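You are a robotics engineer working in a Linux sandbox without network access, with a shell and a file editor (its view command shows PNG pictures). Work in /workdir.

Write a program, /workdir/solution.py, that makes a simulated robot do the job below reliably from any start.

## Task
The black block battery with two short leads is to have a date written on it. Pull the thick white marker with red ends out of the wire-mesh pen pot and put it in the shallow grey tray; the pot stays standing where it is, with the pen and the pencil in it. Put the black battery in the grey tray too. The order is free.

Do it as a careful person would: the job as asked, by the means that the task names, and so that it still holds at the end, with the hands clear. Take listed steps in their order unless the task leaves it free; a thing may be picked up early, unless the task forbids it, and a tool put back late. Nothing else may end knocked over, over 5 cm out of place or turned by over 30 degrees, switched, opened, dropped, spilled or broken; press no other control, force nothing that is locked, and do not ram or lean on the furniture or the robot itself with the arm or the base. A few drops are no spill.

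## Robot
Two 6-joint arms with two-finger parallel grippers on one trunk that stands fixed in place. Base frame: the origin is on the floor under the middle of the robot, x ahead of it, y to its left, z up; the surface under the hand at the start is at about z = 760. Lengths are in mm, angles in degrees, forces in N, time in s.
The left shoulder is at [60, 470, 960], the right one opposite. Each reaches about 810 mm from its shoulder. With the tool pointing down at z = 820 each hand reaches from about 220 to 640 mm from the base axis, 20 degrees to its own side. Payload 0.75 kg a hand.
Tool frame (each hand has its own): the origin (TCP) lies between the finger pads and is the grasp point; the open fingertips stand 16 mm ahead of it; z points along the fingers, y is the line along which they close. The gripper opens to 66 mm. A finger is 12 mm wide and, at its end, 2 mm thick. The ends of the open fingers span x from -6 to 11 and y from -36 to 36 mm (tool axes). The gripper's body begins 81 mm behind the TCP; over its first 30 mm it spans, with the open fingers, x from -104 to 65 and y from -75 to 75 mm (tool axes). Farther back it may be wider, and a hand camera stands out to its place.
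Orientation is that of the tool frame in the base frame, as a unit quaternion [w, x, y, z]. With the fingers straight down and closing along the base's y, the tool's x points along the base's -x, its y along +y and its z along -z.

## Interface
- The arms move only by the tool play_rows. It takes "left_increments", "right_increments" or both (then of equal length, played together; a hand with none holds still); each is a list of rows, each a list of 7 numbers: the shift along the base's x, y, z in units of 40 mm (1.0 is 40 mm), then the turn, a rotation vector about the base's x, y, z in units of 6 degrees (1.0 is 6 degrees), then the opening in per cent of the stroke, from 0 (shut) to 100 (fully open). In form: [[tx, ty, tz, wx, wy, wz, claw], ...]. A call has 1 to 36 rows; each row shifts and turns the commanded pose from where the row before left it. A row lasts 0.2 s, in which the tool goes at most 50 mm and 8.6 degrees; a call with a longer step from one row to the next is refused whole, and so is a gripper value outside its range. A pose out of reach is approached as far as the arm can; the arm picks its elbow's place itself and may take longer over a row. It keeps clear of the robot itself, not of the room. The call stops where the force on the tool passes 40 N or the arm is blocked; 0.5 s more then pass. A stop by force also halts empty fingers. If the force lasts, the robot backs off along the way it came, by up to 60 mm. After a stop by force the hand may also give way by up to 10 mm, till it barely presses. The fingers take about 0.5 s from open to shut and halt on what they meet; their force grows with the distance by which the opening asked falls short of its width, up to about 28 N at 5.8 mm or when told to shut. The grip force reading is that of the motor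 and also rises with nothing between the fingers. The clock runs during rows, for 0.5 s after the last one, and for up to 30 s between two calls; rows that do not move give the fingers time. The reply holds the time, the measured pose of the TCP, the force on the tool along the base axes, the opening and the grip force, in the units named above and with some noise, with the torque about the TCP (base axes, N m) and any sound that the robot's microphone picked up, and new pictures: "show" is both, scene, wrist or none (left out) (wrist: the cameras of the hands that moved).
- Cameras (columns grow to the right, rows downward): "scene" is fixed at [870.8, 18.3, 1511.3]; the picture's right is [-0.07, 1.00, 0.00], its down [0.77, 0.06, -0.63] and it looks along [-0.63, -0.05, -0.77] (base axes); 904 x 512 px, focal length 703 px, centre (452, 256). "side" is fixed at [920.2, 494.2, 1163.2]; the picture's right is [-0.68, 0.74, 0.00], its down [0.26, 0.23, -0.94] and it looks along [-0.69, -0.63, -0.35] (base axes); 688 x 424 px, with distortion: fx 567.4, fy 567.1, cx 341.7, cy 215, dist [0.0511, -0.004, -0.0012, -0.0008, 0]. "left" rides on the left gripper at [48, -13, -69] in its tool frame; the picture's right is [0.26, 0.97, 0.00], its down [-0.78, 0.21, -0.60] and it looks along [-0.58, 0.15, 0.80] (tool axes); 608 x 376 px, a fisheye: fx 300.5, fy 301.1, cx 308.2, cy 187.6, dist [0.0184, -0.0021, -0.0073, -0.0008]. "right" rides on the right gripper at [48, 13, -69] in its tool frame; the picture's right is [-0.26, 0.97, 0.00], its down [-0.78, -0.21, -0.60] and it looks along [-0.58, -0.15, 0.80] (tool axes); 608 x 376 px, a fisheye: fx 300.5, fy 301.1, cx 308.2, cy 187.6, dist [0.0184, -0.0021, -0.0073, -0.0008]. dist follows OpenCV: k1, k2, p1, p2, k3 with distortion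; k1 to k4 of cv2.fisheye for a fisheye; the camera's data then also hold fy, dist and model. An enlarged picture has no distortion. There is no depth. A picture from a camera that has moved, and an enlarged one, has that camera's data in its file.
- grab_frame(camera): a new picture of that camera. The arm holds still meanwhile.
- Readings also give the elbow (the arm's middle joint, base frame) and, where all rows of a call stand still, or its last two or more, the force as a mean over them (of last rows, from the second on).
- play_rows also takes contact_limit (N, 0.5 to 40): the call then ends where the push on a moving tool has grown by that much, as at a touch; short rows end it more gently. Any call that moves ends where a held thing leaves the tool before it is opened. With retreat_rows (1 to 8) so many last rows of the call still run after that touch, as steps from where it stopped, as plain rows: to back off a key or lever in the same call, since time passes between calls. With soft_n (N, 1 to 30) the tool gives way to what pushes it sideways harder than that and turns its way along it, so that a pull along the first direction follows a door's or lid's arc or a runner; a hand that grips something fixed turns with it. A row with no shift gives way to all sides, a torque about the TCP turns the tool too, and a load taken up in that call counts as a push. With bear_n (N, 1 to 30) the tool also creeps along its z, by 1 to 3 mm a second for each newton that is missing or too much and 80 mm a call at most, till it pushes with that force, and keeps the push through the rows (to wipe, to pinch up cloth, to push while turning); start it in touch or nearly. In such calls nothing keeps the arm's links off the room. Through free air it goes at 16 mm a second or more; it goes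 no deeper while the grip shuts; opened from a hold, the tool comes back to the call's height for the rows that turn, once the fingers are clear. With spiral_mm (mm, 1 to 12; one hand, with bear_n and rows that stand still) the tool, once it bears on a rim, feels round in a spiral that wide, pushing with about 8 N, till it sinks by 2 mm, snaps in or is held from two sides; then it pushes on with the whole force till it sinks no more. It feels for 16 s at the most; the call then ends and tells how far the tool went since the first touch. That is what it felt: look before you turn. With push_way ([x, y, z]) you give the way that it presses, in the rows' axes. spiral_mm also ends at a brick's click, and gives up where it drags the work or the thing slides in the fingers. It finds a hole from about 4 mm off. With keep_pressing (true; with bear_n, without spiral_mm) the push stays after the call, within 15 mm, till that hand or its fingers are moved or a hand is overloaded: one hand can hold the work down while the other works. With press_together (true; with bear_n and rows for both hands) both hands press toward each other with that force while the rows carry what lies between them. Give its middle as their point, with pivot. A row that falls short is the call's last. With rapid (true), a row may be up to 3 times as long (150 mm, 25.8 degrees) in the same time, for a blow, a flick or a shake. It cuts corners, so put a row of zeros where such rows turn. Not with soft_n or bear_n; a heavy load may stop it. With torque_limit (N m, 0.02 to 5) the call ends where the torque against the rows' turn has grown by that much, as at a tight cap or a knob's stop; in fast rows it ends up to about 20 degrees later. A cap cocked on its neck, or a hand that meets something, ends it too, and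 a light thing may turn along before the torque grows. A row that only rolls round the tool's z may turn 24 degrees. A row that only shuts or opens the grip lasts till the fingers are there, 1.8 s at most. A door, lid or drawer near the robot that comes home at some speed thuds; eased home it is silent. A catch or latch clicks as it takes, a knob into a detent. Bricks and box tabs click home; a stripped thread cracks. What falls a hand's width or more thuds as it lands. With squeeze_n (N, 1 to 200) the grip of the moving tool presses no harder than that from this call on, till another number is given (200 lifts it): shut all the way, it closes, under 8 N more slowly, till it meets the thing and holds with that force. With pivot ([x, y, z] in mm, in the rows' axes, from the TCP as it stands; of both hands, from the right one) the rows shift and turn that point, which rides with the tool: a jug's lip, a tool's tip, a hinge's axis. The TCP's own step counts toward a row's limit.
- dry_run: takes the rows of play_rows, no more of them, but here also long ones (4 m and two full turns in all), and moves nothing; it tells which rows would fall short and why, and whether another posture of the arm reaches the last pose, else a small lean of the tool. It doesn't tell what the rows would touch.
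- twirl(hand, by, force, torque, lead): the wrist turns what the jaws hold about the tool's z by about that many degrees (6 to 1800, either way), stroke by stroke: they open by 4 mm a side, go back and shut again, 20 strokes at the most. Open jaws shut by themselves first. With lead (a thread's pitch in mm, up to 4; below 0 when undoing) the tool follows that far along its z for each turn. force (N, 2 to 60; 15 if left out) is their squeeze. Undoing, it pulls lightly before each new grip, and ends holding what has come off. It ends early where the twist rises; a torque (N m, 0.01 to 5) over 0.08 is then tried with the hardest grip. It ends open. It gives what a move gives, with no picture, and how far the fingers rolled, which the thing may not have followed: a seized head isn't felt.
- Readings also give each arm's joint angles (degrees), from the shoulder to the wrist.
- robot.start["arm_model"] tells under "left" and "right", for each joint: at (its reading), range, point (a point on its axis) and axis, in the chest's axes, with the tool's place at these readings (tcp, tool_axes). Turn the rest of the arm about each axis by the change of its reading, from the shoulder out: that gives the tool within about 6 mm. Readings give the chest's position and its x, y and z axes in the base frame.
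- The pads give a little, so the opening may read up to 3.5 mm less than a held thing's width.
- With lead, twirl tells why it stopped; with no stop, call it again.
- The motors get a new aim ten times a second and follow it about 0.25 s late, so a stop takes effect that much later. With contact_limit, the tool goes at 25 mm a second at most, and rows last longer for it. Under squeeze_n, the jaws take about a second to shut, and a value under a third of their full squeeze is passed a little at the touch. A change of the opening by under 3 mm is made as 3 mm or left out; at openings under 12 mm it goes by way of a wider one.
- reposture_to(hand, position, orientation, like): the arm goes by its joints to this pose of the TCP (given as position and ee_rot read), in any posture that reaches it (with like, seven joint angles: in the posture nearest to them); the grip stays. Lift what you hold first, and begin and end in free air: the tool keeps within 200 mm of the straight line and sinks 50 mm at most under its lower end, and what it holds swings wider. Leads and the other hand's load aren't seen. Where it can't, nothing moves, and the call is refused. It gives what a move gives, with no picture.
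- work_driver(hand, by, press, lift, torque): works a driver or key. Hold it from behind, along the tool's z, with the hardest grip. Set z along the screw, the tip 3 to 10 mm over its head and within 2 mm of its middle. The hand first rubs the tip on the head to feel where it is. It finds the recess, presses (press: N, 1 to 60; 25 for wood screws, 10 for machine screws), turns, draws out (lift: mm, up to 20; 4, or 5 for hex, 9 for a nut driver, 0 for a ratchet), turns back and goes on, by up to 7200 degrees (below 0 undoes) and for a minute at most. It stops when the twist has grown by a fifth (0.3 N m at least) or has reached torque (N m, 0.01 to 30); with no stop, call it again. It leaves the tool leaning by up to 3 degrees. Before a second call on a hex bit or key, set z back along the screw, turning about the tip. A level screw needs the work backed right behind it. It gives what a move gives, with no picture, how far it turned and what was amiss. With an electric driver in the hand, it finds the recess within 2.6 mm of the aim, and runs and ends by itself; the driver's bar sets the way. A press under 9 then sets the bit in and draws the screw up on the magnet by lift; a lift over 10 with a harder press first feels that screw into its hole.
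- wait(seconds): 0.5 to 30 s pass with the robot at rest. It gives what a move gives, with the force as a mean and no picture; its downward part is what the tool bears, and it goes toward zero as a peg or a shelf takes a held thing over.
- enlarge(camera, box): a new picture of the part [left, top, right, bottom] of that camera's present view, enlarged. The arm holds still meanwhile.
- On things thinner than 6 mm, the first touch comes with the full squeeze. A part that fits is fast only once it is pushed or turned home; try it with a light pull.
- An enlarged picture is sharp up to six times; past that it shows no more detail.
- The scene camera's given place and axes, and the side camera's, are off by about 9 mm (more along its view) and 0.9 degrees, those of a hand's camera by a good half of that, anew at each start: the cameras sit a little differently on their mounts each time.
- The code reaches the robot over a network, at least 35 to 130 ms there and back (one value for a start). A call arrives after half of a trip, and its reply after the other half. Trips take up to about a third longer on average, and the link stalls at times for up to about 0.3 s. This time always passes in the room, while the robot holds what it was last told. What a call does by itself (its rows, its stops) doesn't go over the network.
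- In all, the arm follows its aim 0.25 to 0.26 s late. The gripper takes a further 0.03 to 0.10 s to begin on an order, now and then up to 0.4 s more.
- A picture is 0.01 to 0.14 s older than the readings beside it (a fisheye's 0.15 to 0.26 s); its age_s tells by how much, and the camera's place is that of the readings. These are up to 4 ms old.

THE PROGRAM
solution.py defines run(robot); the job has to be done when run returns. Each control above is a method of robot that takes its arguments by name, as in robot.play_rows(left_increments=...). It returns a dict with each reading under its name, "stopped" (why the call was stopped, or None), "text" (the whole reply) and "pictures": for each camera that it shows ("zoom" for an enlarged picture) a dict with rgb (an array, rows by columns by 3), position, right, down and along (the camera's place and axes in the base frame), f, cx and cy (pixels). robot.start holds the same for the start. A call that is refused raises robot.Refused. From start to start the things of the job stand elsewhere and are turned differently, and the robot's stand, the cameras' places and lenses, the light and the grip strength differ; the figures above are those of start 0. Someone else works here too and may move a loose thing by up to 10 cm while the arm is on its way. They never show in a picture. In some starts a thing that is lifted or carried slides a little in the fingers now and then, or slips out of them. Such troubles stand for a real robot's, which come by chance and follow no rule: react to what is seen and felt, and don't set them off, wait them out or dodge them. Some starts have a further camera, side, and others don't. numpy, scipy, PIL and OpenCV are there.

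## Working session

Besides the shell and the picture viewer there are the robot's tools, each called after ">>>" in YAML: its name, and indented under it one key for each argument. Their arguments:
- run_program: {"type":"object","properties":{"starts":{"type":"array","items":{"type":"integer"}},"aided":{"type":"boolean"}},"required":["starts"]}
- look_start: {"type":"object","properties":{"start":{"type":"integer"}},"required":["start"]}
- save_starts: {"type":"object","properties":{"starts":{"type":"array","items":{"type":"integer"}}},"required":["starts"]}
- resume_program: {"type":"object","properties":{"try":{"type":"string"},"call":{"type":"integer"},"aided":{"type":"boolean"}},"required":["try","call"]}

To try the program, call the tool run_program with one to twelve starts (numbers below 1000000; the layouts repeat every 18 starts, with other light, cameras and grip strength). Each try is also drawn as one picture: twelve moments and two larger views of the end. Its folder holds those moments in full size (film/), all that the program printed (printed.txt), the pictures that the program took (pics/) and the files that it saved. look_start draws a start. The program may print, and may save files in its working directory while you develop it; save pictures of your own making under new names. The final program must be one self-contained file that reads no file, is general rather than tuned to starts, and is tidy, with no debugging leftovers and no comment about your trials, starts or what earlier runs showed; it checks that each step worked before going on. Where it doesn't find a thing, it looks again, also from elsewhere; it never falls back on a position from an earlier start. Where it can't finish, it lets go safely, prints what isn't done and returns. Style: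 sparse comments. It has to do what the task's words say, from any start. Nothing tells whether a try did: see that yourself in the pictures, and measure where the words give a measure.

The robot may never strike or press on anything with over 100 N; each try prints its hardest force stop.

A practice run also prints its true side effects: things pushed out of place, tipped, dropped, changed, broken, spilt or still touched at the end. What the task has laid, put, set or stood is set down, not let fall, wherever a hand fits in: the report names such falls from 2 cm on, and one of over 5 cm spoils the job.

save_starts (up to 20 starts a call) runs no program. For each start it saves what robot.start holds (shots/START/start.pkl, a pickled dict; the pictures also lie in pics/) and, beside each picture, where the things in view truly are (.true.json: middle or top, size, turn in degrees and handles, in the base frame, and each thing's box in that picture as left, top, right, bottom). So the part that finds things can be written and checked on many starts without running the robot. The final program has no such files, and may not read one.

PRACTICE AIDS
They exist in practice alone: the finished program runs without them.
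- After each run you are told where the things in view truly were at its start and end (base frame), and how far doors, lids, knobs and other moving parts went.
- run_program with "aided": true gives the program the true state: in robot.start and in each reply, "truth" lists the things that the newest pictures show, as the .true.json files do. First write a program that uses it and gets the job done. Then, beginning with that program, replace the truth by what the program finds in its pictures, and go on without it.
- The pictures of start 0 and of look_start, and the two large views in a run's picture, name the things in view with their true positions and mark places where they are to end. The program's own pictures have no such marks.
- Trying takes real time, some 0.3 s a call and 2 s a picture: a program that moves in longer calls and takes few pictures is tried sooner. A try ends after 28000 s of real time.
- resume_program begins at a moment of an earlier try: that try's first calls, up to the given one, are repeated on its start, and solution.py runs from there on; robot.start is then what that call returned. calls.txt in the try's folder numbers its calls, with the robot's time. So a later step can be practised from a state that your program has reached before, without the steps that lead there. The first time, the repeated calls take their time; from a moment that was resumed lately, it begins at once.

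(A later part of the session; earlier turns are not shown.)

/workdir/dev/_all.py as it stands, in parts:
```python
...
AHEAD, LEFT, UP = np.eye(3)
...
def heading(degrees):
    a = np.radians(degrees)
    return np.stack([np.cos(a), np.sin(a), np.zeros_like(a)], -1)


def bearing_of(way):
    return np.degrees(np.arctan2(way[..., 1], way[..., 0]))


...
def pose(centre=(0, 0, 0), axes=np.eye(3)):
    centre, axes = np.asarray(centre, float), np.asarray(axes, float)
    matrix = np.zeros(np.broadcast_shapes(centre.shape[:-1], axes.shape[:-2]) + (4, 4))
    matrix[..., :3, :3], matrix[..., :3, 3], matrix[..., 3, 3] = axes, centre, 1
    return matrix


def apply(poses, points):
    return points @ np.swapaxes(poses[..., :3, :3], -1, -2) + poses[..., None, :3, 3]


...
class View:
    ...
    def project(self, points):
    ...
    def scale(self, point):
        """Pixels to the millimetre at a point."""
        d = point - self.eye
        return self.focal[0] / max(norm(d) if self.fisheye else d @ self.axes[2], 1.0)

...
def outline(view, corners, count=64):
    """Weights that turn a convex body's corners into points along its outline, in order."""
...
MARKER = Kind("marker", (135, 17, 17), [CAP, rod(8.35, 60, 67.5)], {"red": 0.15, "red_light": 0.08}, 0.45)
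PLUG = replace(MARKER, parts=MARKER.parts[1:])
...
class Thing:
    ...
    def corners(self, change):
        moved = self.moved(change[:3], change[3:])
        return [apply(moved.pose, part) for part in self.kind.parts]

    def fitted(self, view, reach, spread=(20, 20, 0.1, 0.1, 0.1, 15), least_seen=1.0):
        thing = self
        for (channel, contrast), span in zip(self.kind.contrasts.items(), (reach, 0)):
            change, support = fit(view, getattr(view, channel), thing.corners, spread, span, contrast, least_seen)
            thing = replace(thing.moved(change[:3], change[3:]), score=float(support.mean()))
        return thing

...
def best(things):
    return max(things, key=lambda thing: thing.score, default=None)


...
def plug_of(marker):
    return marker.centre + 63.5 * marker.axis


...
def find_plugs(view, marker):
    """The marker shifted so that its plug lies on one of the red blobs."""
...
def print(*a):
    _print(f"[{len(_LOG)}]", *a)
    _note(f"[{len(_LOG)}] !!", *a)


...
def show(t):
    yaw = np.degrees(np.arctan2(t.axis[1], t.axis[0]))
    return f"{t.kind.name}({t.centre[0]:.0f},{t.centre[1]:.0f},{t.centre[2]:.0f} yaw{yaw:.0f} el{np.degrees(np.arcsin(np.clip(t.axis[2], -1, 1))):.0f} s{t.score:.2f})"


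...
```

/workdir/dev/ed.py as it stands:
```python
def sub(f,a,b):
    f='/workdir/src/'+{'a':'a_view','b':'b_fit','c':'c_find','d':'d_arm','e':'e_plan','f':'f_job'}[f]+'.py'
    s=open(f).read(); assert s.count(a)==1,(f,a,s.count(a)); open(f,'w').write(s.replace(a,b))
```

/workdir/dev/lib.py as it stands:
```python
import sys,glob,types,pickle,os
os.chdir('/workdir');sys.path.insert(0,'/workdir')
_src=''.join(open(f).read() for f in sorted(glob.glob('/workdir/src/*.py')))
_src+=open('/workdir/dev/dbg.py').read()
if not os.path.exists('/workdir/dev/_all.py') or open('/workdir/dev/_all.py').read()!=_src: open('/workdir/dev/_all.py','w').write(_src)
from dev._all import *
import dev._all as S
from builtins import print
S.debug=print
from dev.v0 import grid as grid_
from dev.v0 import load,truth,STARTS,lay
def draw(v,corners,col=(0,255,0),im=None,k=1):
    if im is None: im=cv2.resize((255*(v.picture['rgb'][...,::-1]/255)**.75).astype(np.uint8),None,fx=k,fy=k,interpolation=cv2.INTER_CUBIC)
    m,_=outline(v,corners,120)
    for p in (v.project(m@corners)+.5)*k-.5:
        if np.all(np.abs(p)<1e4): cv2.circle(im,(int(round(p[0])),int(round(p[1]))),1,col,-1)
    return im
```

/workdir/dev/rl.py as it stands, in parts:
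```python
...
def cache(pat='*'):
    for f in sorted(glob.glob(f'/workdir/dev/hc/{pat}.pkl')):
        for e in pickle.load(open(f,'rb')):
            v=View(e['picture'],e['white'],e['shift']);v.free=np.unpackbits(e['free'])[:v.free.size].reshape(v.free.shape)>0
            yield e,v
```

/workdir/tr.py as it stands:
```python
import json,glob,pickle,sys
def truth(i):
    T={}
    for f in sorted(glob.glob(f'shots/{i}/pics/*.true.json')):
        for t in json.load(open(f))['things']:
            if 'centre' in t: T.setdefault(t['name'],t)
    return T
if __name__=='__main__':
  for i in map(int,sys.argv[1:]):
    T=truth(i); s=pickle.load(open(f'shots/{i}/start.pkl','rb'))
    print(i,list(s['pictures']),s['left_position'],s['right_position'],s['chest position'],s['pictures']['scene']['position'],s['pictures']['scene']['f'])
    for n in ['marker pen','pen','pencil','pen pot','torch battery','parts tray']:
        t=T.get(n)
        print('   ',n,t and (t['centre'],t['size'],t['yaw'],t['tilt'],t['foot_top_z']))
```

```bash
cd /workdir && cat src/f_job.py; cat build.py; cat dev/dbg.py
```

```text
ROUNDS = 12
HOVER = 110
CLOSE_UP = {"spread": (12, 12, 8, 3, 3, 10), "least_seen": 0.5}


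def displacement(thing, seen):
    """The shift and the turn about the vertical that take a thing to where it is seen."""
    yaw = 0.0 if thing.upright else (bearing_of(seen.axis) - bearing_of(thing.axis) + 90) % 180 - 90
    return pose(seen.centre, turn(UP, yaw)) @ pose(-thing.centre)


class Job:
    def __init__(self, robot):
        self.robot = robot
        self.arms = [Arm(robot, side) for side in ("left", "right")]
        self.cameras = [name for name in ("scene", "side") if name in robot.start["pictures"]]
        self.eyes = [np.array(robot.start["pictures"][name]["position"], float) for name in self.cameras]
        self.things, self.laid, self.mistakes, self.failed_grips = {}, {}, [], []
        self.bare = np.zeros((0, 3))

    def other(self, arm):
        return self.arms[arm is self.arms[0]]

    def fixed_view(self, camera):
        return View(self.robot.grab_frame(camera=camera)["pictures"][camera])

    def enlarged(self, camera, view, point, radius):
        middle, half = view.project(point), radius * view.scale(point)
        box = np.clip([middle - half, middle + half], 0, view.size).round().astype(int)
        if camera is None or (box[1] - box[0]).min() < 16:
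            return view
        return View(self.robot.enlarge(camera=camera, box=box.ravel().tolist())["pictures"]["zoom"], view.white)

    def views(self):
        """The fixed cameras; then these again with the arms aside; then the hand cameras over the table."""
        for again in (False, True):
            if again and not any([self.park(arm) for arm in self.arms]):
                break
            for camera in self.cameras:
                view = self.fixed_view(camera)
                if camera == "scene":
                    self.bare = bare_places(view)
                yield camera, view
        middle = self.work_points().mean(0)
        for arm in sorted(self.arms, key=lambda arm: apart(arm.shoulder, middle)):
            self.park(self.other(arm))
            towards = bearing_of(middle - arm.shoulder)
            for bearing, radius in ((towards, 430), (towards + 30, 430), (towards - 30, 430), (towards, 300)):
                arm.opening = STROKE
                spot = arm.shoulder + radius * heading(bearing) + 50 * UP
                arm.travel(pose(spot, turn(UP, bearing) @ turn(LEFT, -20) @ DOWN), obstacles(self.things), 30)
                yield None, arm.look()

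    def sightings(self, camera, view, wanted):
        """The best candidates in one view, checked in enlarged pictures where the camera is a fixed one."""
        how = CLOSE_UP if camera is None else {}
        seen = {TRAY: best(find_trays(view)), POT: best(find_pots(view))}
        if seen[POT] and seen[POT].score > 0.3 and wanted & {POT, MARKER}:
            near = self.enlarged(camera, view, seen[POT].centre + 25 * UP, 100)
            seen[POT] = best([seen[POT], judged_pot(near, seen[POT], 8)])
            seen[MARKER] = marker_in_pot(near, seen[POT])
        pot = seen[POT] if seen[POT] and seen[POT].score > 0.45 else self.things.get(POT)
        for kind, find, radius in ((BATTERY, find_batteries, 50), (MARKER, find_lying_markers, 90)):
            if kind not in wanted or (seen.get(kind) and seen[kind].score > kind.sure):
                continue
            guesses = [guess for guess in find(view, **how) if guess.score > 0.15 and not self.ruled_out(guess, pot)]
            for guess in sorted(guesses, key=lambda guess: -guess.score)[:3]:
                near = self.enlarged(camera, view, guess.centre, radius)
                if near is not view:
                    guess = battery_at(near, guess.centre) if kind is BATTERY else judged_marker(near, guess, spread=(6, 6, 4, 3, 3, 4))
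                if kind in self.laid and apart(guess.centre, self.laid[kind].centre) < 60:
                    guess = guess.scored(1.3)
                seen[kind] = best(filter(None, [seen.get(kind), guess]))
                if guess.score > 0.85:
                    break
        debug("seen", camera, *[show(thing) for thing in seen.values() if thing])  # DEBUG
        return {kind: thing for kind, thing in seen.items() if thing and thing.score > 0.65 * kind.sure}

    def ruled_out(self, guess, pot):
        at_pot = pot and distance_to_line(pot.centre * (1, 1, 0), *apply(guess.pose, [-20 * AHEAD, 20 * AHEAD]) * (1, 1, 0)).min() < 40
        return at_pot or sum(kind is guess.kind and apart(place, guess.centre) < 40 for kind, place in self.mistakes) > 1

    def survey(self):
        """Find all four things afresh. Each camera is a little off, so later views are laid over the first."""
        found, wanted = {}, {TRAY, POT, BATTERY, MARKER}
        for camera, view in self.views():
            seen = self.sightings(camera, view, wanted)
            shifts = [found[kind].centre - seen[kind].centre for kind in (TRAY, POT) if kind in seen and kind not in wanted]
            shift = next((shift * (1, 1, 0) for shift in shifts if norm(shift) < 70), 0)
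            for kind in wanted & seen.keys():
                found[kind] = best(filter(None, [found.get(kind), seen[kind].moved(shift)]))
            wanted -= {kind for kind, thing in found.items() if thing.score > kind.sure}
            self.things.update(found)
            if not wanted:
                break
        self.things = found

    def work_points(self):
        return np.array([thing.centre for thing in self.things.values()] or grid([420], (-200, 0, 200), [TABLE]))

    def park(self, arm):
        goal = parking(arm, self.work_points(), self.eyes)
        if np.allclose(goal, arm.pose) or norm(goal[:3, 3] - arm.pose[:3, 3]) < 40:
            return False
        arm.travel(goal, obstacles(self.things), 30)
        return True

    def stowed(self, kind):
        thing, tray = self.things.get(kind), self.things.get(TRAY)
        return bool(thing and tray and inside(tray, thing.pose, kind) > -8)

    def rest(self, grip, held, to_tray):
        return rest(grip.arm, held, grip.level, self.things, None if to_tray else self.bare)

    def plan(self, thing, ready=None):
        """The easiest grip, and whether it takes the thing to the tray or only to where the other arm takes over."""
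        cheapest, choice = np.inf, None
        for arm in self.arms:
            def effort(grip):
                turned = norm(turn_between(arm.pose, grip.pose))
                failures = sum(arm is other.arm and norm(turn_between(other.pose, grip.pose)) < 20 for other in self.failed_grips)
                return grip.cost + 0.03 * turned + 25 * max(0, failures - 1) + 50 * bool(ready and (arm is not ready or turned > 20))

            options = sorted(grips(arm, thing, self.things)[:600], key=effort)
            for to_tray in (True, False):
                for grip in options[:80 if to_tray else 20]:
                    cost = effort(grip) + (0 if to_tray else 45)
                    if cost < cheapest:
                        cost += self.rest(grip, squeezed(thing, grip.pose), to_tray)[0]
                        if cost < cheapest:
                            cheapest, choice = cost, (grip, to_tray)
        if not choice:
            raise Setback(f"the {thing.kind.name} is out of reach")
        debug("plan", choice[0].arm.side, "cost", round(choice[0].cost), round(cheapest), "tray" if choice[1] else "relay",  # DEBUG
              choice[0].pose[:3, 3].round(), "z", choice[0].pose[:3, 2].round(2), "y", choice[0].pose[:3, 1].round(2))  # DEBUG
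        return choice

    def shift_all(self, shift):
        self.things = {kind: thing.moved(shift * (1, 1, 0)) for kind, thing in self.things.items()}
        self.bare = self.bare + shift * (1, 1, 0)

    def seek(self, arm, thing):
        """Find the thing in the hand camera. Only there is its place known closely enough to grip it."""
        view = arm.look()
        if thing.kind is BATTERY:
            guesses = [levelled(guess) for guess in find_batteries(view, **CLOSE_UP)]
        else:
            guesses = find_plugs(view, thing) if thing.upright else find_lying_markers(view, **CLOSE_UP)
        debug("seek", *map(show, guesses))  # DEBUG
        guesses = [guess for guess in guesses if guess.score > 0.6 * thing.kind.sure and apart(guess.centre, thing.centre) < 150]
        if not guesses:
            self.mistakes.append((thing.kind, thing.centre))
            raise Setback(f"the {thing.kind.name} is not where it was seen")
        seen = max(guesses, key=lambda guess: guess.score - apart(guess.centre, thing.centre) / 400)
        ground = FLOOR if seen.upright else TABLE
        seen = arm.grounded(seen, seen.centre[2] + ground - lowest(seen.pose, body_box(seen.kind)))
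        if apart(seen.centre, thing.centre) < 35:
            self.shift_all(seen.centre - thing.centre)
        elif in_pot(thing, self.things[POT]):
            self.things[POT] = self.things[POT].moved((seen.centre - thing.centre) * (1, 1, 0))
        self.things[thing.kind] = seen
        return seen

    def track(self, arm, thing):
        """Find the thing again from close by, and tell how it lies off its expected pose."""
        view = arm.look()
        if thing.kind is BATTERY:
            seen = battery_about(view, thing, 12, **CLOSE_UP)
        elif thing.upright:
            seen = best([judged_plug(view, thing, 8), *find_plugs(view, thing)])
        else:
            seen = judged_marker(view, thing, 10, spread=(8, 8, 5, 2, 2, 4), least_seen=0.4)
        debug("track", show(seen), (seen.centre - thing.centre).round(1), turn_between(thing.pose, seen.pose).round(1))  # DEBUG
        if seen.score < 0.5 * thing.kind.sure or norm(seen.centre - thing.centre) > 22:
            raise Setback(f"the {thing.kind.name} is not before the fingers")
        return displacement(thing, arm.grounded(seen, thing.centre[2]))

    def approach(self, kind):
        """Bring a hand before the thing, following it if it has been moved."""
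        thing = self.things[kind]
        grip, to_tray = self.plan(thing)
        for again in range(4):
            arm, hover = grip.arm, grip.pose
            self.park(self.other(arm))
            arm.opening = STROKE
            arm.travel(backed(hover, HOVER) @ pose([15, 0, 0]), obstacles(self.things))
            before, thing = thing, self.seek(arm, thing)
            grip, to_tray = self.plan(thing, arm if again and apart(before.centre, thing.centre) < 25 else None)
            if grip.arm is arm and norm(grip.pose[:3, 3] - hover[:3, 3]) < 35 and norm(turn_between(grip.pose, hover)) < 25:
                return grip, to_tray
        raise Setback(f"the {kind.name} does not keep its place")

    def pick(self, kind, grip):
        arm, thing = grip.arm, self.things[kind]
        goal, leeway = (grip.pose, (5, 4.5, 4.5)) if thing.upright else (raised(grip.pose, 8), (6, 4.5, 9))
        arm.opening, arm.engaged = GRIP_OPENING, True
        arm.settle(backed(goal, 75), 8)
        arm.settle(backed(goal, 40), 4)
        for attempt in range(4):
            change = self.track(arm, thing)
            self.shift_all(apply(change, thing.centre[None])[0] - thing.centre)
            goal, thing = change @ goal, replace(thing, pose=change @ thing.pose)
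            miss = (inv(arm.pose) @ goal)[:3, 3]
            debug("miss", miss.round(1))  # DEBUG
            if (np.abs(miss) < leeway).all() or arm.leaning or attempt == 3:
                break
            arm.settle(goal, 3.5, step=8)
        if (np.abs(miss) > 2 * np.array(leeway)).any():
            raise Setback(f"the fingers did not get round the {kind.name}")
        if not thing.upright:
            arm.feel_down()
            debug("touch", round(arm.bottom(arm.pose) - TABLE, 1), "rise", round(arm.rise, 1))  # DEBUG
            arm.correct_height(TABLE - arm.bottom(arm.pose))
        arm.grip(0)
        debug("width", arm.width)  # DEBUG
        if not -6 < arm.width - kind.size[1] < 3:
            raise Setback(f"the fingers did not close on the {kind.name}")
        arm.held = squeezed(thing, arm.pose)
        if in_pot(thing, self.things[POT]):
            self.draw_out(arm, thing)
        else:
            arm.settle(raised(arm.pose, 45), 12)
        del self.things[kind]

    def draw_out(self, arm, marker):
        """Lift in short steps, so that the soft arm keeps its line and the cap passes clear of the rim."""
        way, start = unit(marker.axis + UP), arm.pose
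        start = pose(4 * unit((self.things[POT].centre - marker.centre) * (1, 1, 0))) @ start
        for _ in range(10):
            risen = (arm.pose - start)[:3, 3] @ way
            if risen > POT_RIM - FLOOR + 22:
                return
            arm.settle(pose((risen + 25) * way) @ start, 30, step=12)
        raise Setback("the marker does not come out of the pot")

    def tray_seen(self, arm):
        """Check the tray from the hand; where that fails, from the fixed cameras."""
        tray, view = self.things[TRAY], arm.look()
        view.free &= ~ndimage.binary_dilation(view.area(apply(arm.pose @ arm.held.pose, block(*arm.held.kind.size))), iterations=10)
        seen = best(judged_tray(view, tray, reach, spread=(12, 12, 5, 3, 3, 4), least_seen=0.25) for reach in (12, 30))
        debug("tray", show(seen), (seen.centre - tray.centre).round(1), turn_between(tray.pose, seen.pose).round(1))  # DEBUG
        if seen.score > 0.45 and apart(seen.centre, tray.centre) < 35:
            self.shift_all(arm.grounded(seen, tray.centre[2]).centre - tray.centre)
            self.things[TRAY] = self.things[TRAY].moved(0, turn_between(tray.pose, seen.pose) * UP)
            return True
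        for camera in self.cameras:
            seen = best(find_trays(self.fixed_view(camera)))
            debug("tray", camera, seen and show(seen))  # DEBUG
            if seen and seen.score > 0.4:
                if apart(seen.centre, tray.centre) < 35:
                    return True
                self.things[TRAY] = seen
                break
        return False

    def lay(self, grip, to_tray):
        arm, kind, tray = grip.arm, grip.arm.held.kind, self.things[TRAY]
        goal = self.rest(grip, arm.held, to_tray)[1]
        if goal is None:
            raise Setback(f"there is no room for the {kind.name}")
        arm.travel(raised(goal, 50), obstacles(self.things))
        if to_tray and not self.tray_seen(arm):
            raise Setback("the tray is not where it was seen")
        goal = self.things[TRAY].pose @ inv(tray.pose) @ goal
        debug("goal", goal[:3, 3].round(), (goal @ arm.held.pose)[:3, 3].round(), "z", goal[:3, 2].round(2), arm.slack(goal).round())  # DEBUG
        arm.settle(raised(goal, 42), 6)
        if not arm.set_down(goal):
            arm.move(raised(goal, 60))
            raise Setback(f"the {kind.name} did not come to rest where it should")
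        self.things[kind] = self.laid[kind] = Thing(kind, arm.pose @ arm.held.pose)
        arm.release(release_opening(kind))

    def place(self, grip, to_tray):
        """Where the tray fails again and again, the thing goes on the table, to be taken anew."""
        for attempt in range(5):
            try:
                return self.lay(grip, to_tray and attempt < 3)
            except Setback as setback:
                if not grip.arm.held or attempt == 4:
                    raise
                print(f"Trying again: {setback}")

    def retire(self, arm):
        """Set down whatever is held, draw the open hand back and take the arm aside."""
        with suppress(Setback, self.robot.Refused):
            if arm.held:
                arm.feel_down()
        with suppress(Setback, self.robot.Refused):
            if arm.engaged:
                arm.release(max(arm.opening, arm.width + 16))
            self.park(arm)

    def work(self):
        setbacks = {BATTERY: 0, MARKER: 0}
        for _ in range(ROUNDS):
            kind = None
            for arm in self.arms:
                self.retire(arm)
            try:
                self.survey()
                undone = [kind for kind in setbacks if kind in self.things and not self.stowed(kind)]
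                if not undone or not {TRAY, POT} <= self.things.keys():
                    return
                kind = min(undone, key=lambda kind: setbacks[kind] // 3)
                grip, to_tray = self.approach(kind)
                self.failed_grips.append(grip)
                self.pick(kind, grip)
                self.failed_grips.pop()
                self.place(grip, to_tray)
            except (Setback, self.robot.Refused) as setback:
                print(f"Trying again: {setback}")
                if kind:
                    setbacks[kind] += 1


def run(robot):
    robot = watched(robot)  # DEBUG
    job = Job(robot)
    job.work()
    for arm in job.arms:
        job.retire(arm)
    undone = [kind.name for kind in (BATTERY, MARKER) if not job.stowed(kind)]
    print(f"Not done: the tray does not hold the {' or the '.join(undone)}." if undone else "Both lie in the tray.")
import glob,sys
s=''.join(open(f).read() for f in sorted(glob.glob('/workdir/src/*.py')))
if 'final' in sys.argv: s=''.join(l for l in s.splitlines(True) if not l.rstrip().endswith('# DEBUG'))
else: s+=open('/workdir/dev/dbg.py').read()
open('/workdir/solution.py','w').write(s)


# ---- practice only
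import pickle as _pickle, time as _time
_LOG = []
_STATE = {}
np.set_printoptions(suppress=True, linewidth=200)


_print = print


def _note(*a):
    with open("trace.txt", "a") as f:
        _print(*a, file=f)


def print(*a):
    _print(f"[{len(_LOG)}]", *a)
    _note(f"[{len(_LOG)}] !!", *a)


def debug(*a):
    _note(f"[{len(_LOG)}]", *a)


def show(t):
    yaw = np.degrees(np.arctan2(t.axis[1], t.axis[0]))
    return f"{t.kind.name}({t.centre[0]:.0f},{t.centre[1]:.0f},{t.centre[2]:.0f} yaw{yaw:.0f} el{np.degrees(np.arcsin(np.clip(t.axis[2], -1, 1))):.0f} s{t.score:.2f})"


def trace(arm, goal):
    r = _STATE.get("last")
    if r and not r.get("pictures"):
        _note(f"   [{len(_LOG)}] t{r['time']} {arm.side} at", arm.pose[:3, 3].round(1), "err", (arm.pose - goal)[:3, 3].round(1), turn_between(goal, arm.pose).round(1),
              "F", r[arm.side + "_force"], "w", arm.width, "sl", arm.slack(arm.pose).round(), (arm.stopped or "").replace("the force on the tool changed by as much as was asked; the commanded pose now", "TOUCH")[:60], *[l for l in r["text"].splitlines() if "sound" in l or "hear" in l])


class watched:
    def __init__(self, robot):
        self._robot, self.start, self.Refused = robot, robot.start, robot.Refused
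        self._known = {}
        self._keep("start", {}, robot.start)

    def _keep(self, name, args, r):
        slim = {k: v for k, v in r.items() if k != "pictures"}
        slim["pictures"] = {c: {k: v for k, v in p.items() if k != "rgb"} for c, p in r.get("pictures", {}).items()}
        with open("log.pkl", "ab") as f:
            _pickle.dump((name, args, slim), f)
        _STATE["last"] = r
        truth = r.get("truth") or []
        for t in truth.get("things", []) if isinstance(truth, dict) else truth:
            if t["name"] in ("torch battery", "marker pen", "pen pot", "parts tray") and "centre" in t:
                c = np.array(t["centre"])
                if norm(c - self._known.get(t["name"], 0)) > 2:
                    self._known[t["name"]] = c
                    _note(f"      TRUE {t['name']}", c, "yaw", t.get("yaw"), "tilt", t.get("tilt"))

    def __getattr__(self, name):
        def call(**args):
            r = getattr(self._robot, name)(**args)
            _LOG.append(name)
            self._keep(name, args, r)
            return r
        return call
```

```bash
cd /workdir/dev && cat t3.py rl.py mk.py e5.py; ls . hc | head -80; ls ../runs | wc -l; df -h /workdir | tail -1
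```

```text
from rl import *
d='016_start203';ims=[]
for k,arm,v in looks(d,'left'):
    if k in (41,43,46,48,58,63):
        m=Thing(MARKER,pose([429,-82,831],np.array([[0,0,1],[0,1,0],[-1,0,0.]]).T))
        g=best(find_plugs(v,m));print(k,show(g),v.white,(g.centre-v.eye).round(),v.eye.round())
        c=v.project(plug_of(g));r=int(16*v.scale(plug_of(g)));x,y=c.astype(int)
        row=[]
        for ch in (None,'red','red_light'):
            im=v.picture['rgb'][...,::-1] if ch is None else np.repeat(np.uint8(np.clip(getattr(v,ch)*(300 if ch=='red' else 800)+30,0,255))[...,None],3,2)
            K=200/(2*r);im=cv2.resize(im[y-r:y+r,x-r:x+r],(200,200),interpolation=cv2.INTER_CUBIC)
            cs=apply(g.pose,PLUG.parts[0]);mm,_=outline(v,cs,40)
            for p in (v.project(mm@cs)-(x-r,y-r)+.5)*K-.5: cv2.circle(im,(int(p[0]),int(p[1])),1,(0,255,0),-1)
            row.append(im)
        ims.append(np.vstack(row))
cv2.imwrite('v/t.png',np.hstack(ims))
d='016_start205'
for k,arm,v in looks(d,'left'):
    if k==38:
        for g in find_batteries(v,**CLOSE_UP):
            if apart(g.centre,np.array([325,-88,0]))<40:
                print(show(g),show(g.fitted(v,5,**CLOSE_UP)),np.percentile(v.level[g.area(v,-2)],[10,50,90]),np.percentile(v.level[g.area(v,12)&~g.area(v,3)],[10,25,50,90]),v.white,np.median(np.ptp(v.tone,axis=2)[g.area(v,-2)]))
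                cv2.imwrite('v/t2.png',overlay(v,[g],1216)[:400,400:900])
        break
from lib import *
import json,glob
def runlog(d):
    L=[];f=open(f'/workdir/runs/{d}/log.pkl','rb')
    while True:
        try: L.append(pickle.load(f))
        except EOFError: return L
def pic(d,L,k,c=None):
    P=L[k][2]['pictures'];c=c or list(P)[0];p=dict(P[c]);n=sum(c in l[2]['pictures'] for l in L[:k]);p['rgb']=cv2.imread(sorted(glob.glob(f'/workdir/runs/{d}/pics/*_{c}.png'))[n])[...,::-1].copy();return p
def overlay(v,things,w=600):
    im=np.uint8(255*np.clip(v.picture['rgb']/v.white.mean()*.8,0,1)**.8)[...,::-1].copy();im[~v.free]//=2;im[~v.free,0]+=60
    k=w/im.shape[1];im=cv2.resize(im,None,fx=k,fy=k,interpolation=cv2.INTER_AREA)
    for t,col in zip(things,[(0,255,0),(0,0,255),(255,0,0),(0,255,255)]*5):
      for part in t.kind.parts:
        c=apply(t.pose,part);m,_=outline(v,c,50)
        for p in (v.project(m@c)+.5)*k-.5:
            if np.abs(p).max()<1e4: cv2.circle(im,(int(round(p[0])),int(round(p[1]))),1,col,-1)
    return im
import re
class FakeRobot:
    Refused=RuntimeError
    def __init__(s,d):
        s.d=d;s.L=runlog(d);s.start=s.reply(0)
    def reply(s,k):
        r=dict(s.L[k][2]);r['pictures']={c:pic(s.d,s.L,k,c) for c in r['pictures']};return r
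    def play_rows(s,**a): return s.reply(s.k)
def looks(d,side=None):
    """replays the hand pictures of a run: yields call, arm, view"""
    R=FakeRobot(d);arms={s:Arm(R,s) for s in('left','right')};S.trace=lambda *a:0;dbg=S.debug
    for k,l in enumerate(R.L):
        if l[0]=='play_rows' and l[2]['pictures']:
            c=list(l[2]['pictures'])[0]
            if side and c!=side: continue
            R.k=k;S.debug=lambda *a:0;v=arms[c].look();S.debug=dbg;yield k,arms[c],v
def true_at(L,k,name):
    out=None
    for l in L[:k+1]:
        t=l[2].get('truth') or []
        for x in (t.get('things',[]) if isinstance(t,dict) else t):
            if x['name']==name and 'centre' in x: out=x
    return out
def cache(pat='*'):
    for f in sorted(glob.glob(f'/workdir/dev/hc/{pat}.pkl')):
        for e in pickle.load(open(f,'rb')):
            v=View(e['picture'],e['white'],e['shift']);v.free=np.unpackbits(e['free'])[:v.free.size].reshape(v.free.shape)>0
            yield e,v
from rl import *
os.makedirs('dev/hc',exist_ok=True)
for d in sorted(os.listdir('runs')):
    if d<'010' or d[:3]=='012' or os.path.exists(f'dev/hc/{d}.pkl') or not os.path.exists(f'runs/{d}/log.pkl'): continue
    L=runlog(d);out=[]
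    tr=open(f'runs/{d}/trace.txt').read() if os.path.exists(f'runs/{d}/trace.txt') else open(f'runs/{d}/printed.txt').read()
    try:
      for k,arm,v in looks(d):
        m=re.search(rf'\[{k}\] (seek|track|tray|seen)( \w+)?',tr)
        T={n:true_at(L,k,n) for n in ('torch battery','marker pen','pen pot','parts tray')}
        out.append(dict(d=d,k=k,what=m and m[0].split(' ',1)[1],picture=v.picture,white=v.white,shift=v.eye-v.picture['position'],free=np.packbits(v.free),T=T,width=arm.width,pose=arm.pose))
    except Exception as e: print(d,repr(e))
    pickle.dump(out,open(f'dev/hc/{d}.pkl','wb'));print(d,len(out),flush=True)
from rl import *
import time
R=[];t0=time.time();tiles=[];junk=[]
def tile(v,g,txt):
    c=v.project(g.centre);r=max(12,int(42*v.scale(g.centre)));x,y=c.astype(int)
    im=np.uint8(255*np.clip(v.picture['rgb']/v.white.mean()*.8,0,1)**.7)[...,::-1]
    K=150/(2*r);M=np.float32([[K,0,-(x-r)*K+K/2-.5],[0,K,-(y-r)*K+K/2-.5]]);im=cv2.warpAffine(im,M,(150,150),flags=cv2.INTER_CUBIC)
    for part in g.kind.parts:
      cs=apply(g.pose,part);mm,_=outline(v,cs,40)
      for p in (v.project(mm@cs)-(x-r,y-r)+.5)*K-.5: cv2.circle(im,(int(np.clip(p[0],-9,999)),int(np.clip(p[1],-9,999))),1,(0,255,0),-1)
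    cv2.putText(im,txt,(1,11),0,.38,(0,0,255),1);return im
def sheet(ts,name,n=10):
    ts=list(ts)
    while len(ts)%n: ts.append(ts[0]*0)
    cv2.imwrite(name,np.vstack([np.hstack(ts[i:i+n]) for i in range(0,len(ts),n)]))
if __name__=='__main__':
  for e,v in cache():
    if e['width']<30 or (e['what'] or '').startswith('track'): continue
    c=np.array(e['T']['torch battery']['centre'],float)
    G=find_batteries(v,**CLOSE_UP)
    t=best([g for g in G if apart(g.centre,c)<55]);j=best([g for g in G if apart(g.centre,c)>=55])
    tag=e['d'][1:3]+'_'+e['d'].split('start')[1]+':'+str(e['k'])
    if e['what']=='seek battery' or (t and t.score>.3):
        R.append(t.score if t else 0)
        if t: tiles.append((t.score,tile(v,t,f'{tag} {t.score:.2f}')))
        else: print('none',tag,end='; ')
    if j: junk.append((j.score,tile(v,j,f'{tag} {j.score:.2f}')))
  print(len(R),np.percentile(R,[5,10,25,50,75]).round(2),np.sort([j[0] for j in junk])[::-1][:20].round(2),time.time()-t0)
  sheet([t[1] for t in sorted(tiles,key=lambda t:t[0])[:30]]+[t[1] for t in sorted(junk,key=lambda t:-t[0])[:30]],'v/t.png')
.:
_all.py
dbg.py
e1.pkl
e1.py
e5.py
ed.py
f1.py
f2.py
hc
k1.py
lib.py
m1.py
m2.py
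m3.py
mk.py
p1.py
p2.py
pl.py
probe_lib.py
prof.py
rl.py
s1.py
sh.py
sm.sh
t1.py
t2.py
t3.py
t4.py
t5.py
tr.py
v0.py

hc:
010_start0.pkl
011_start1.pkl
011_start2.pkl
011_start3.pkl
011_start4.pkl
011_start5.pkl
011_start6.pkl
013_start1.pkl
013_start3.pkl
013_start7.pkl
013_start8.pkl
013_start9.pkl
014_start10.pkl
014_start11.pkl
014_start12.pkl
014_start13.pkl
014_start14.pkl
014_start15.pkl
014_start16.pkl
014_start17.pkl
015_start12.pkl
015_start14.pkl
015_start16.pkl
015_start36.pkl
015_start69.pkl
015_start76.pkl
015_start87.pkl
015_start95.pkl
016_start16.pkl
016_start200.pkl
016_start201.pkl
016_start202.pkl
016_start203.pkl
016_start204.pkl
016_start205.pkl
016_start206.pkl
016_start207.pkl
016_start208.pkl
42
/dev/vda        252G  3.5G   78G   5% /
```

```bash
cd /workdir/dev && cat lib.py ed.py sm.sh tr.py && OMP_NUM_THREADS=1 python t3.py
```

```text
import sys,glob,types,pickle,os
os.chdir('/workdir');sys.path.insert(0,'/workdir')
_src=''.join(open(f).read() for f in sorted(glob.glob('/workdir/src/*.py')))
_src+=open('/workdir/dev/dbg.py').read()
if not os.path.exists('/workdir/dev/_all.py') or open('/workdir/dev/_all.py').read()!=_src: open('/workdir/dev/_all.py','w').write(_src)
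from dev._all import *
import dev._all as S
from builtins import print
S.debug=print
from dev.v0 import grid as grid_
from dev.v0 import load,truth,STARTS,lay
def draw(v,corners,col=(0,255,0),im=None,k=1):
    if im is None: im=cv2.resize((255*(v.picture['rgb'][...,::-1]/255)**.75).astype(np.uint8),None,fx=k,fy=k,interpolation=cv2.INTER_CUBIC)
    m,_=outline(v,corners,120)
    for p in (v.project(m@corners)+.5)*k-.5:
        if np.all(np.abs(p)<1e4): cv2.circle(im,(int(round(p[0])),int(round(p[1]))),1,col,-1)
    return im
def sub(f,a,b):
    f='/workdir/src/'+{'a':'a_view','b':'b_fit','c':'c_find','d':'d_arm','e':'e_plan','f':'f_job'}[f]+'.py'
    s=open(f).read(); assert s.count(a)==1,(f,a,s.count(a)); open(f,'w').write(s.replace(a,b))
#!/bin/bash
# summary of a batch
for d in /workdir/runs/$1_start*; do echo "== $(basename $d)"; grep "!!\|touch\|above\|width\|plan " $d/trace.txt | sed -E 's/ z \[.*//; s/ +/ /g' | tr '\n' ';' | cut -c1-${2:-900}; echo; done
import sys,re
d=sys.argv[1];a,b=map(int,sys.argv[2:4]);full='f' in sys.argv[4:];k=0;last=None
for l in open(f'/workdir/runs/{d}/trace.txt'):
    m=re.match(r'\s*\[(\d+)\]',l)
    if m:k=int(m[1])
    if not a<=k<=b: continue
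    l=l.rstrip()
    if not full and (l.startswith('   [') or ' travel ' in l): continue
    if 'TRUE' in l and not full:
        if last and last.split()[1]==l.split()[1]: last=l;continue
        if last: print(last)
        last=l;continue
    if last: print(last);last=None
    if ' seek ' in l:
        c=sorted(re.findall(r'\w+\([^)]*\)',l),key=lambda s:-float(s.split(' s')[1][:-1]));l=f'[{k}] seek '+' '.join(c[:3])
    print(l[:200])
41 marker(429,-97,840 yaw81 el90 s0.78) [193.58868 187.2076  189.38562] [ -18. -210.  -32.] [447. 113. 872.]
43 marker(430,-91,839 yaw65 el90 s0.72) [193.58868 187.2076  189.38562] [ -22. -186.  -28.] [452.  95. 867.]
46 marker(429,-82,836 yaw2 el90 s0.64) [195.25983 189.36252 191.30956] [  -7. -103.  -32.] [435.  21. 868.]
48 marker(428,-81,835 yaw-54 el90 s0.59) [195.25983 189.36252 191.30956] [  1. -48. -33.] [426. -33. 868.]
58 marker(430,-89,838 yaw69 el90 s1.00) [195.25983 189.36252 191.30956] [ -16. -201.  -51.] [445. 112. 889.]
63 marker(429,-82,836 yaw0 el90 s0.64) [205.04086 198.82762 200.97943] [  -8. -107.  -31.] [437.  25. 867.]
battery(328,-92,768 yaw12 el0 s0.66) battery(328,-92,768 yaw13 el0 s0.75) [0.22863191 0.27521458 0.32723947] [0.78406059 0.92884922 1.0002805  1.37064173] [173.95029 161.81796 150.60901] 0.0046934485
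```

View /workdir/dev/v/t.png

```text
The path /workdir/dev/v/t.png does not exist. Please provide a valid path.
```

View /workdir/v/t.png

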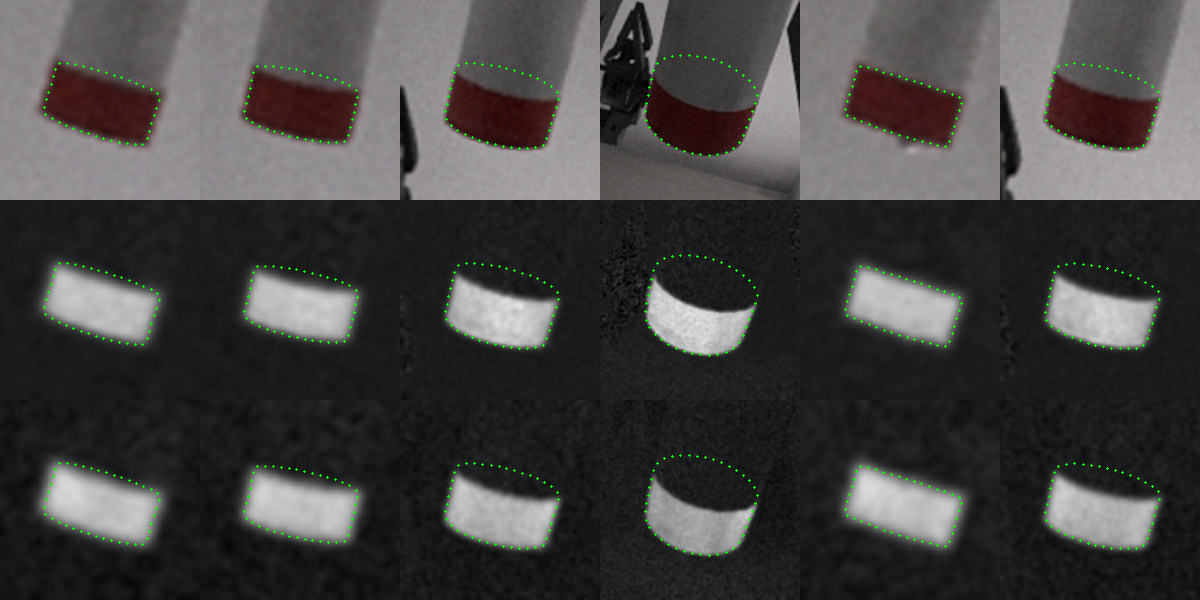

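```bash
cd /workdir/dev && cat > /tmp/e.py <<'EOF'
from ed import sub
sub('b','''    """Weights that turn a convex body's corners into points along its outline, in order."""''',
'''    """Weights that turn corners into points along their outline: a closed loop's own, else the convex one."""''')
sub('b','''    ring = np.append(ring, ring[0])
''','''    ring = np.arange(len(corners)) if np.allclose(corners[0], corners[-1]) else np.append(ring, ring[0])
''')
sub('c','''PLUG = replace(MARKER, parts=MARKER.parts[1:])
''','')
sub('c','''def judged_plug(view, marker, reach=4):
    plug = replace(marker, kind=PLUG).fitted(view, reach, (12, 12, 12, 0.1, 0.1, 0.1), 0.7)
''','''def plug_from(eye):
    """The red end as it shows from a place in the marker's frame; the barrel hides the far side of its lower rim."""
    facing, half = bearing_of(eye[1:]), np.degrees(np.arccos(min(8.35 / norm(eye[1:]), 1)))
    lower = heading(facing + np.linspace(half, -half, 13)) * 8.35 + 60 * UP
    upper = heading(facing + np.linspace(-half, half - 360 * (eye[0] > 67.5), 13)) * 8.35 + 67.5 * UP
    return replace(MARKER, parts=[np.vstack([lower, upper, lower[0]])[:, [2, 0, 1]]])


def judged_plug(view, marker, reach=4):
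    plug = replace(marker, kind=plug_from(apply(inv(marker.pose), view.eye[None])[0]))
    plug = plug.fitted(view, reach, (12, 12, 12, 0.1, 0.1, 0.1), 0.7)
''')
EOF
cp /tmp/e.py e_.py && python e_.py && sed -i 's/cs=apply(g.pose,PLUG.parts\[0\])/cs=apply(g.pose,plug_from(apply(inv(g.pose),v.eye[None])[0]).parts[0])/; /^d=.016_start205/,$d' t3.py && OMP_NUM_THREADS=1 python t3.py
```

```text
41 marker(430,-84,837 yaw-10 el90 s0.98) [193.58868 187.2076  189.38562] [ -17. -197.  -35.] [447. 113. 872.]
43 marker(431,-84,837 yaw-9 el90 s0.97) [193.58868 187.2076  189.38562] [ -21. -179.  -30.] [452.  95. 867.]
46 marker(429,-80,835 yaw26 el90 s0.96) [195.25983 189.36252 191.30956] [  -6. -101.  -33.] [435.  21. 868.]
48 marker(427,-80,834 yaw78 el90 s0.93) [195.25983 189.36252 191.30956] [  1. -47. -34.] [426. -33. 868.]
58 marker(430,-83,837 yaw-7 el90 s1.00) [195.25983 189.36252 191.30956] [ -15. -196.  -52.] [445. 112. 889.]
63 marker(429,-81,835 yaw46 el90 s0.96) [205.04086 198.82762 200.97943] [  -8. -105.  -32.] [437.  25. 867.]
```

View /workdir/v/t.png

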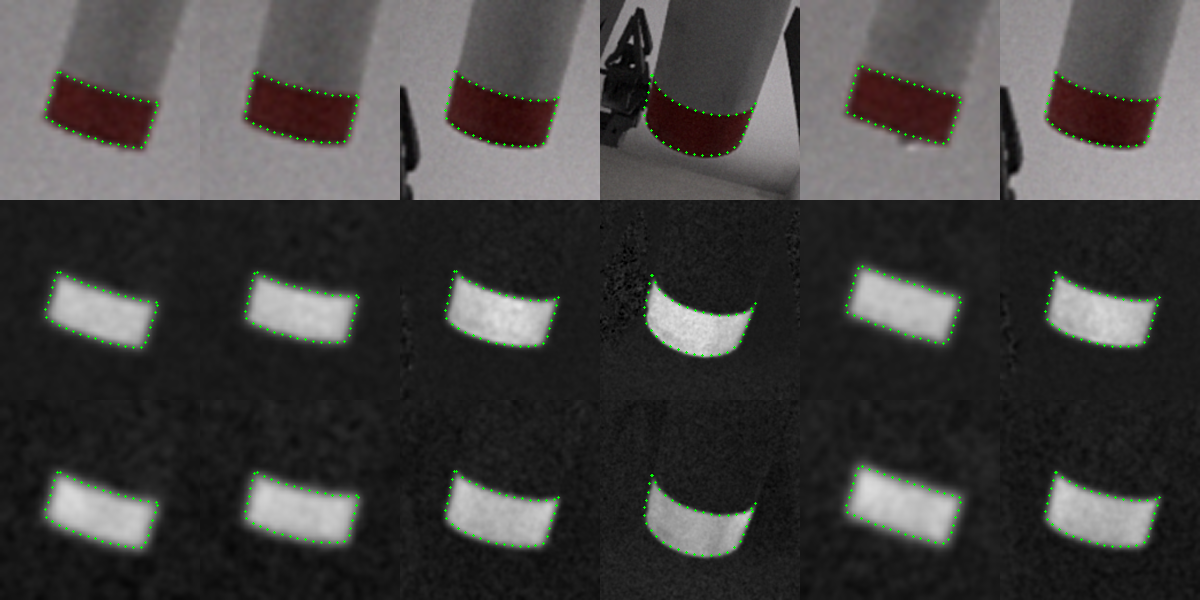

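```bash
cd /workdir/dev && cat > e6.py <<'EOF'
from rl import *
last=None
for e,v in cache(sys.argv[1] if len(sys.argv)>1 else '*'):
    if e['what'] not in ('seek marker','track marker'): continue
    t=e['T']['marker pen'];c=np.array(t['centre'],float)
    m=Thing(MARKER,pose(c,np.array([[0,0,1],[0,1,0],[-1,0,0.]]).T))
    g=best(find_plugs(v,m))
    if e['d']!=last: print();print(e['d'],end=': ');last=e['d']
    if g: print(f"{e['what'][0]}{norm(plug_of(g)-v.eye):.0f}{(g.centre-c).round().astype(int).tolist()}{g.score:.2f}".replace(' ',''),end=' ')
    else: print('none',end=' ')
EOF
OMP_NUM_THREADS=1 python e6.py
```

```text
010_start0: s184[6,0,1]0.99 t111[5,2,1]1.00 t83[4,2,0]0.97 t86[4,2,0]0.96 t87[4,2,0]0.95 
011_start1: s198[-3,-3,-3]1.00 t123[-3,-2,-1]1.00 t87[-3,-3,0]0.97 s193[-3,-2,-3]1.00 t123[-3,-2,-1]1.00 t90[-3,-3,0]0.98 s196[-3,-3,-3]1.00 t124[-3,-2,-1]1.00 t87[-3,-3,0]0.98 s198[-3,-3,-4]1.00 t122[-3,-2,-1]1.00 t88[-3,-3,0]0.98 s195[-3,-2,-3]1.00 t125[-3,-2,-1]1.00 t87[-3,-3,0]0.98 s196[-3,-2,-2]1.00 t124[-3,-3,-1]1.00 t87[-3,-3,0]0.95 s197[-3,-3,-3]1.00 t123[-3,-2,-1]1.00 t89[-3,-3,0]0.98 s197[-3,-3,-3]1.00 t122[-3,-2,-1]1.00 t88[-3,-3,0]0.98 
011_start2: s175[-4,1,-8]1.00 t111[-5,0,-7]1.00 t75[-5,-2,-5]0.98 
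011_start3: s206[-11,-3,-16]1.00 s181[-8,-1,-6]1.00 s199[-8,-4,-16]1.00 s180[-8,-1,-7]1.00 s203[-12,-4,-16]1.00 s190[-6,-1,-9]1.00 t129[-7,-3,-11]1.00 t96[-7,-6,-9]0.98 t89[-7,-5,-9]0.98 
011_start4: s194[17,2,13]1.00 t126[14,5,11]0.99 t89[12,7,9]0.93 
011_start5: s184[6,3,10]0.97 t118[7,3,7]1.00 t80[7,3,6]1.00 
011_start6: s191[-2,-1,-6]1.00 t110[-3,-1,-4]1.00 t71[-3,-2,-3]1.00 
013_start1: s194[-3,-3,-3]1.00 t124[-3,-3,-1]1.00 t83[-3,-3,0]1.00 
013_start3: s209[-10,-7,-17]1.00 t125[-8,-5,-12]1.00 t91[-8,-6,-9]0.97 
013_start7: s195[-6,-1,-3]0.99 t122[-6,-3,-3]1.00 t85[-5,-3,-2]0.96 
013_start8: s180[10,24,11]0.82 t145[14,7,8]1.00 t95[15,6,5]0.94 
013_start9: s194[8,3,12]1.00 t122[6,4,9]1.00 t90[6,3,7]0.99 t86[6,3,7]0.97 
014_start10: s213[-17,-4,-18]1.00 s191[-19,-8,-14]1.00 t115[-16,-9,-9]1.00 t79[-12,-9,-7]1.00 
014_start11: s188[13,9,16]0.93 t126[13,3,11]0.76 t87[13,5,8]0.95 
014_start12: s175[6,3,13]1.00 t111[6,5,11]0.97 t73[7,5,10]1.00 
014_start13: s204[9,1,11]0.98 t113[8,2,8]0.98 t80[8,5,5]0.91 
014_start14: s174[9,2,1]1.00 t124[7,3,0]1.00 t88[6,2,-1]1.00 
014_start15: s205[-3,1,-4]1.00 t120[-2,1,-3]1.00 t83[-2,-1,-3]1.00 
014_start17: s195[5,0,7]1.00 t107[6,4,8]0.96 t75[6,4,7]0.94 
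015_start12: s182[6,4,13]0.98 t108[6,4,9]0.98 t72[6,4,7]0.97 
015_start14: s174[8,4,-1]1.00 t124[8,3,0]1.00 t84[6,2,-1]1.00 
015_start16: s163[16,9,18]1.00 t104[15,13,13]1.00 t70[14,12,11]1.00 
015_start36: s217[5,0,3]0.96 t131[4,0,2]0.99 t88[3,1,2]0.95 t98[3,1,2]0.95 
015_start69: s182[3,-9,6]1.00 t103[-4,9,9]1.00 t78[-4,8,9]1.00 
015_start76: s211[23,6,11]0.95 s212[15,22,-3]0.90 s216[21,2,14]0.96 t118[17,9,8]0.95 t88[15,10,5]0.89 
015_start87: s176[-5,1,-2]1.00 t104[-4,0,-2]1.00 t65[-3,-1,-2]1.00 
015_start95: s170[7,3,9]1.00 t107[8,4,7]1.00 t69[7,3,5]1.00 
016_start16: s171[15,8,18]0.98 t107[17,11,14]1.00 t71[16,11,12]1.00 
016_start200: s175[-1,0,-8]1.00 t113[-4,-1,-7]1.00 t78[-5,-2,-5]1.00 
016_start201: s218[-17,-9,-15]0.98 t119[-14,-5,-10]0.97 t90[-12,-5,-9]0.95 
016_start202: s149[17,7,14]1.00 t100[16,7,13]1.00 t64[14,7,11]0.97 
016_start203: s200[8,-1,6]0.98 s183[9,-1,6]0.97 t106[7,3,4]0.96 t55[5,3,3]0.93 s197[8,0,6]1.00 s192[9,-1,6]0.97 t110[7,2,4]0.96 t93[7,3,4]0.91 
016_start204: s232[-2,-14,-4]1.00 s185[-1,-10,-5]1.00 t127[-1,-10,-4]1.00 t90[-1,-10,-3]0.97 
016_start205: s211[-7,-6,-4]1.00 t127[-6,-4,-3]1.00 t98[-5,-5,-2]0.98 
016_start206: s204[25,0,20]0.92 t118[18,4,11]0.98 t88[18,6,8]0.91 
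016_start207: s190[11,2,11]0.99 t108[7,4,8]1.00 t86[7,5,6]0.95 t91[7,6,7]0.94 
016_start208: s216[-17,-4,-18]1.00 t119[-16,-9,-11]1.00 t83[-13,-9,-9]1.00 
```

```bash
cd /workdir/dev && cat > t3.py <<'EOF'
from rl import *
ims=[]
for pat in sys.argv[1:]:
  for e,v in cache(pat):
    if e['what'] not in ('seek marker','track marker'): continue
    c=np.array(e['T']['marker pen']['centre'],float)
    m=Thing(MARKER,pose(c,np.array([[0,0,1],[0,1,0],[-1,0,0.]]).T))
    g=best(find_plugs(v,m));print(e['d'],e['k'],show(g),(g.centre-c).round(),(plug_of(g)-v.eye).round(),e['T']['marker pen'].get('tilt'))
    c=v.project(plug_of(g));r=int(18*v.scale(plug_of(g)));x,y=c.astype(int)
    row=[]
    for ch in (None,'red','red_light'):
        im=v.picture['rgb'][...,::-1] if ch is None else np.repeat(np.uint8(np.clip(getattr(v,ch)*(300 if ch=='red' else 800)+30,0,255))[...,None],3,2)
        W=140;K=W/(2*r);im=cv2.warpAffine(np.ascontiguousarray(im),np.float32([[K,0,-(x-r)*K+K/2-.5],[0,K,-(y-r)*K+K/2-.5]]),(W,W),flags=cv2.INTER_CUBIC)
        cs=apply(g.pose,plug_from(apply(inv(g.pose),v.eye[None])[0]).parts[0]);mm,_=outline(v,cs,40)
        for p in (v.project(mm@cs)-(x-r,y-r)+.5)*K-.5: cv2.circle(im,(int(p[0]),int(p[1])),1,(0,255,0),-1)
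        row.append(im)
    ims.append(np.vstack(row))
cv2.imwrite('v/t.png',np.hstack(ims))
EOF
OMP_NUM_THREADS=1 python t3.py 013_start8 015_start69 015_start76
```

```text
013_start8 71 marker(482,-60,842 yaw28 el90 s0.82) [10. 24. 11.] [  58. -170.   -2.] 90
013_start8 74 marker(486,-77,839 yaw13 el90 s1.00) [14.  7.  8.] [  37. -140.    2.] 90
013_start8 76 marker(487,-78,836 yaw19 el90 s0.94) [15.  6.  5.] [ 27. -88.  22.] 90
015_start69 39 marker(425,-92,837 yaw-144 el90 s1.00) [ 3. -9.  6.] [ -55. -156.  -76.] 90
015_start69 44 marker(418,-74,840 yaw-147 el90 s1.00) [-4.  9.  9.] [-31. -78. -60.] 90
015_start69 46 marker(418,-75,840 yaw90 el90 s1.00) [-4.  8.  9.] [-17. -59. -49.] 90
015_start76 37 marker(445,-77,842 yaw13 el90 s0.95) [23.  6. 11.] [   6. -202.   62.] 90
015_start76 42 marker(437,-61,828 yaw11 el90 s0.90) [15. 22. -3.] [177. -43. 109.] 90
015_start76 46 marker(443,-81,845 yaw6 el90 s0.96) [21.  2. 14.] [  -8. -211.   46.] 90
015_start76 52 marker(439,-74,839 yaw35 el90 s0.95) [17.  9.  8.] [   9. -112.   37.] 90
015_start76 54 marker(437,-73,836 yaw91 el90 s0.89) [15. 10.  5.] [ 10. -73.  48.] 90
```

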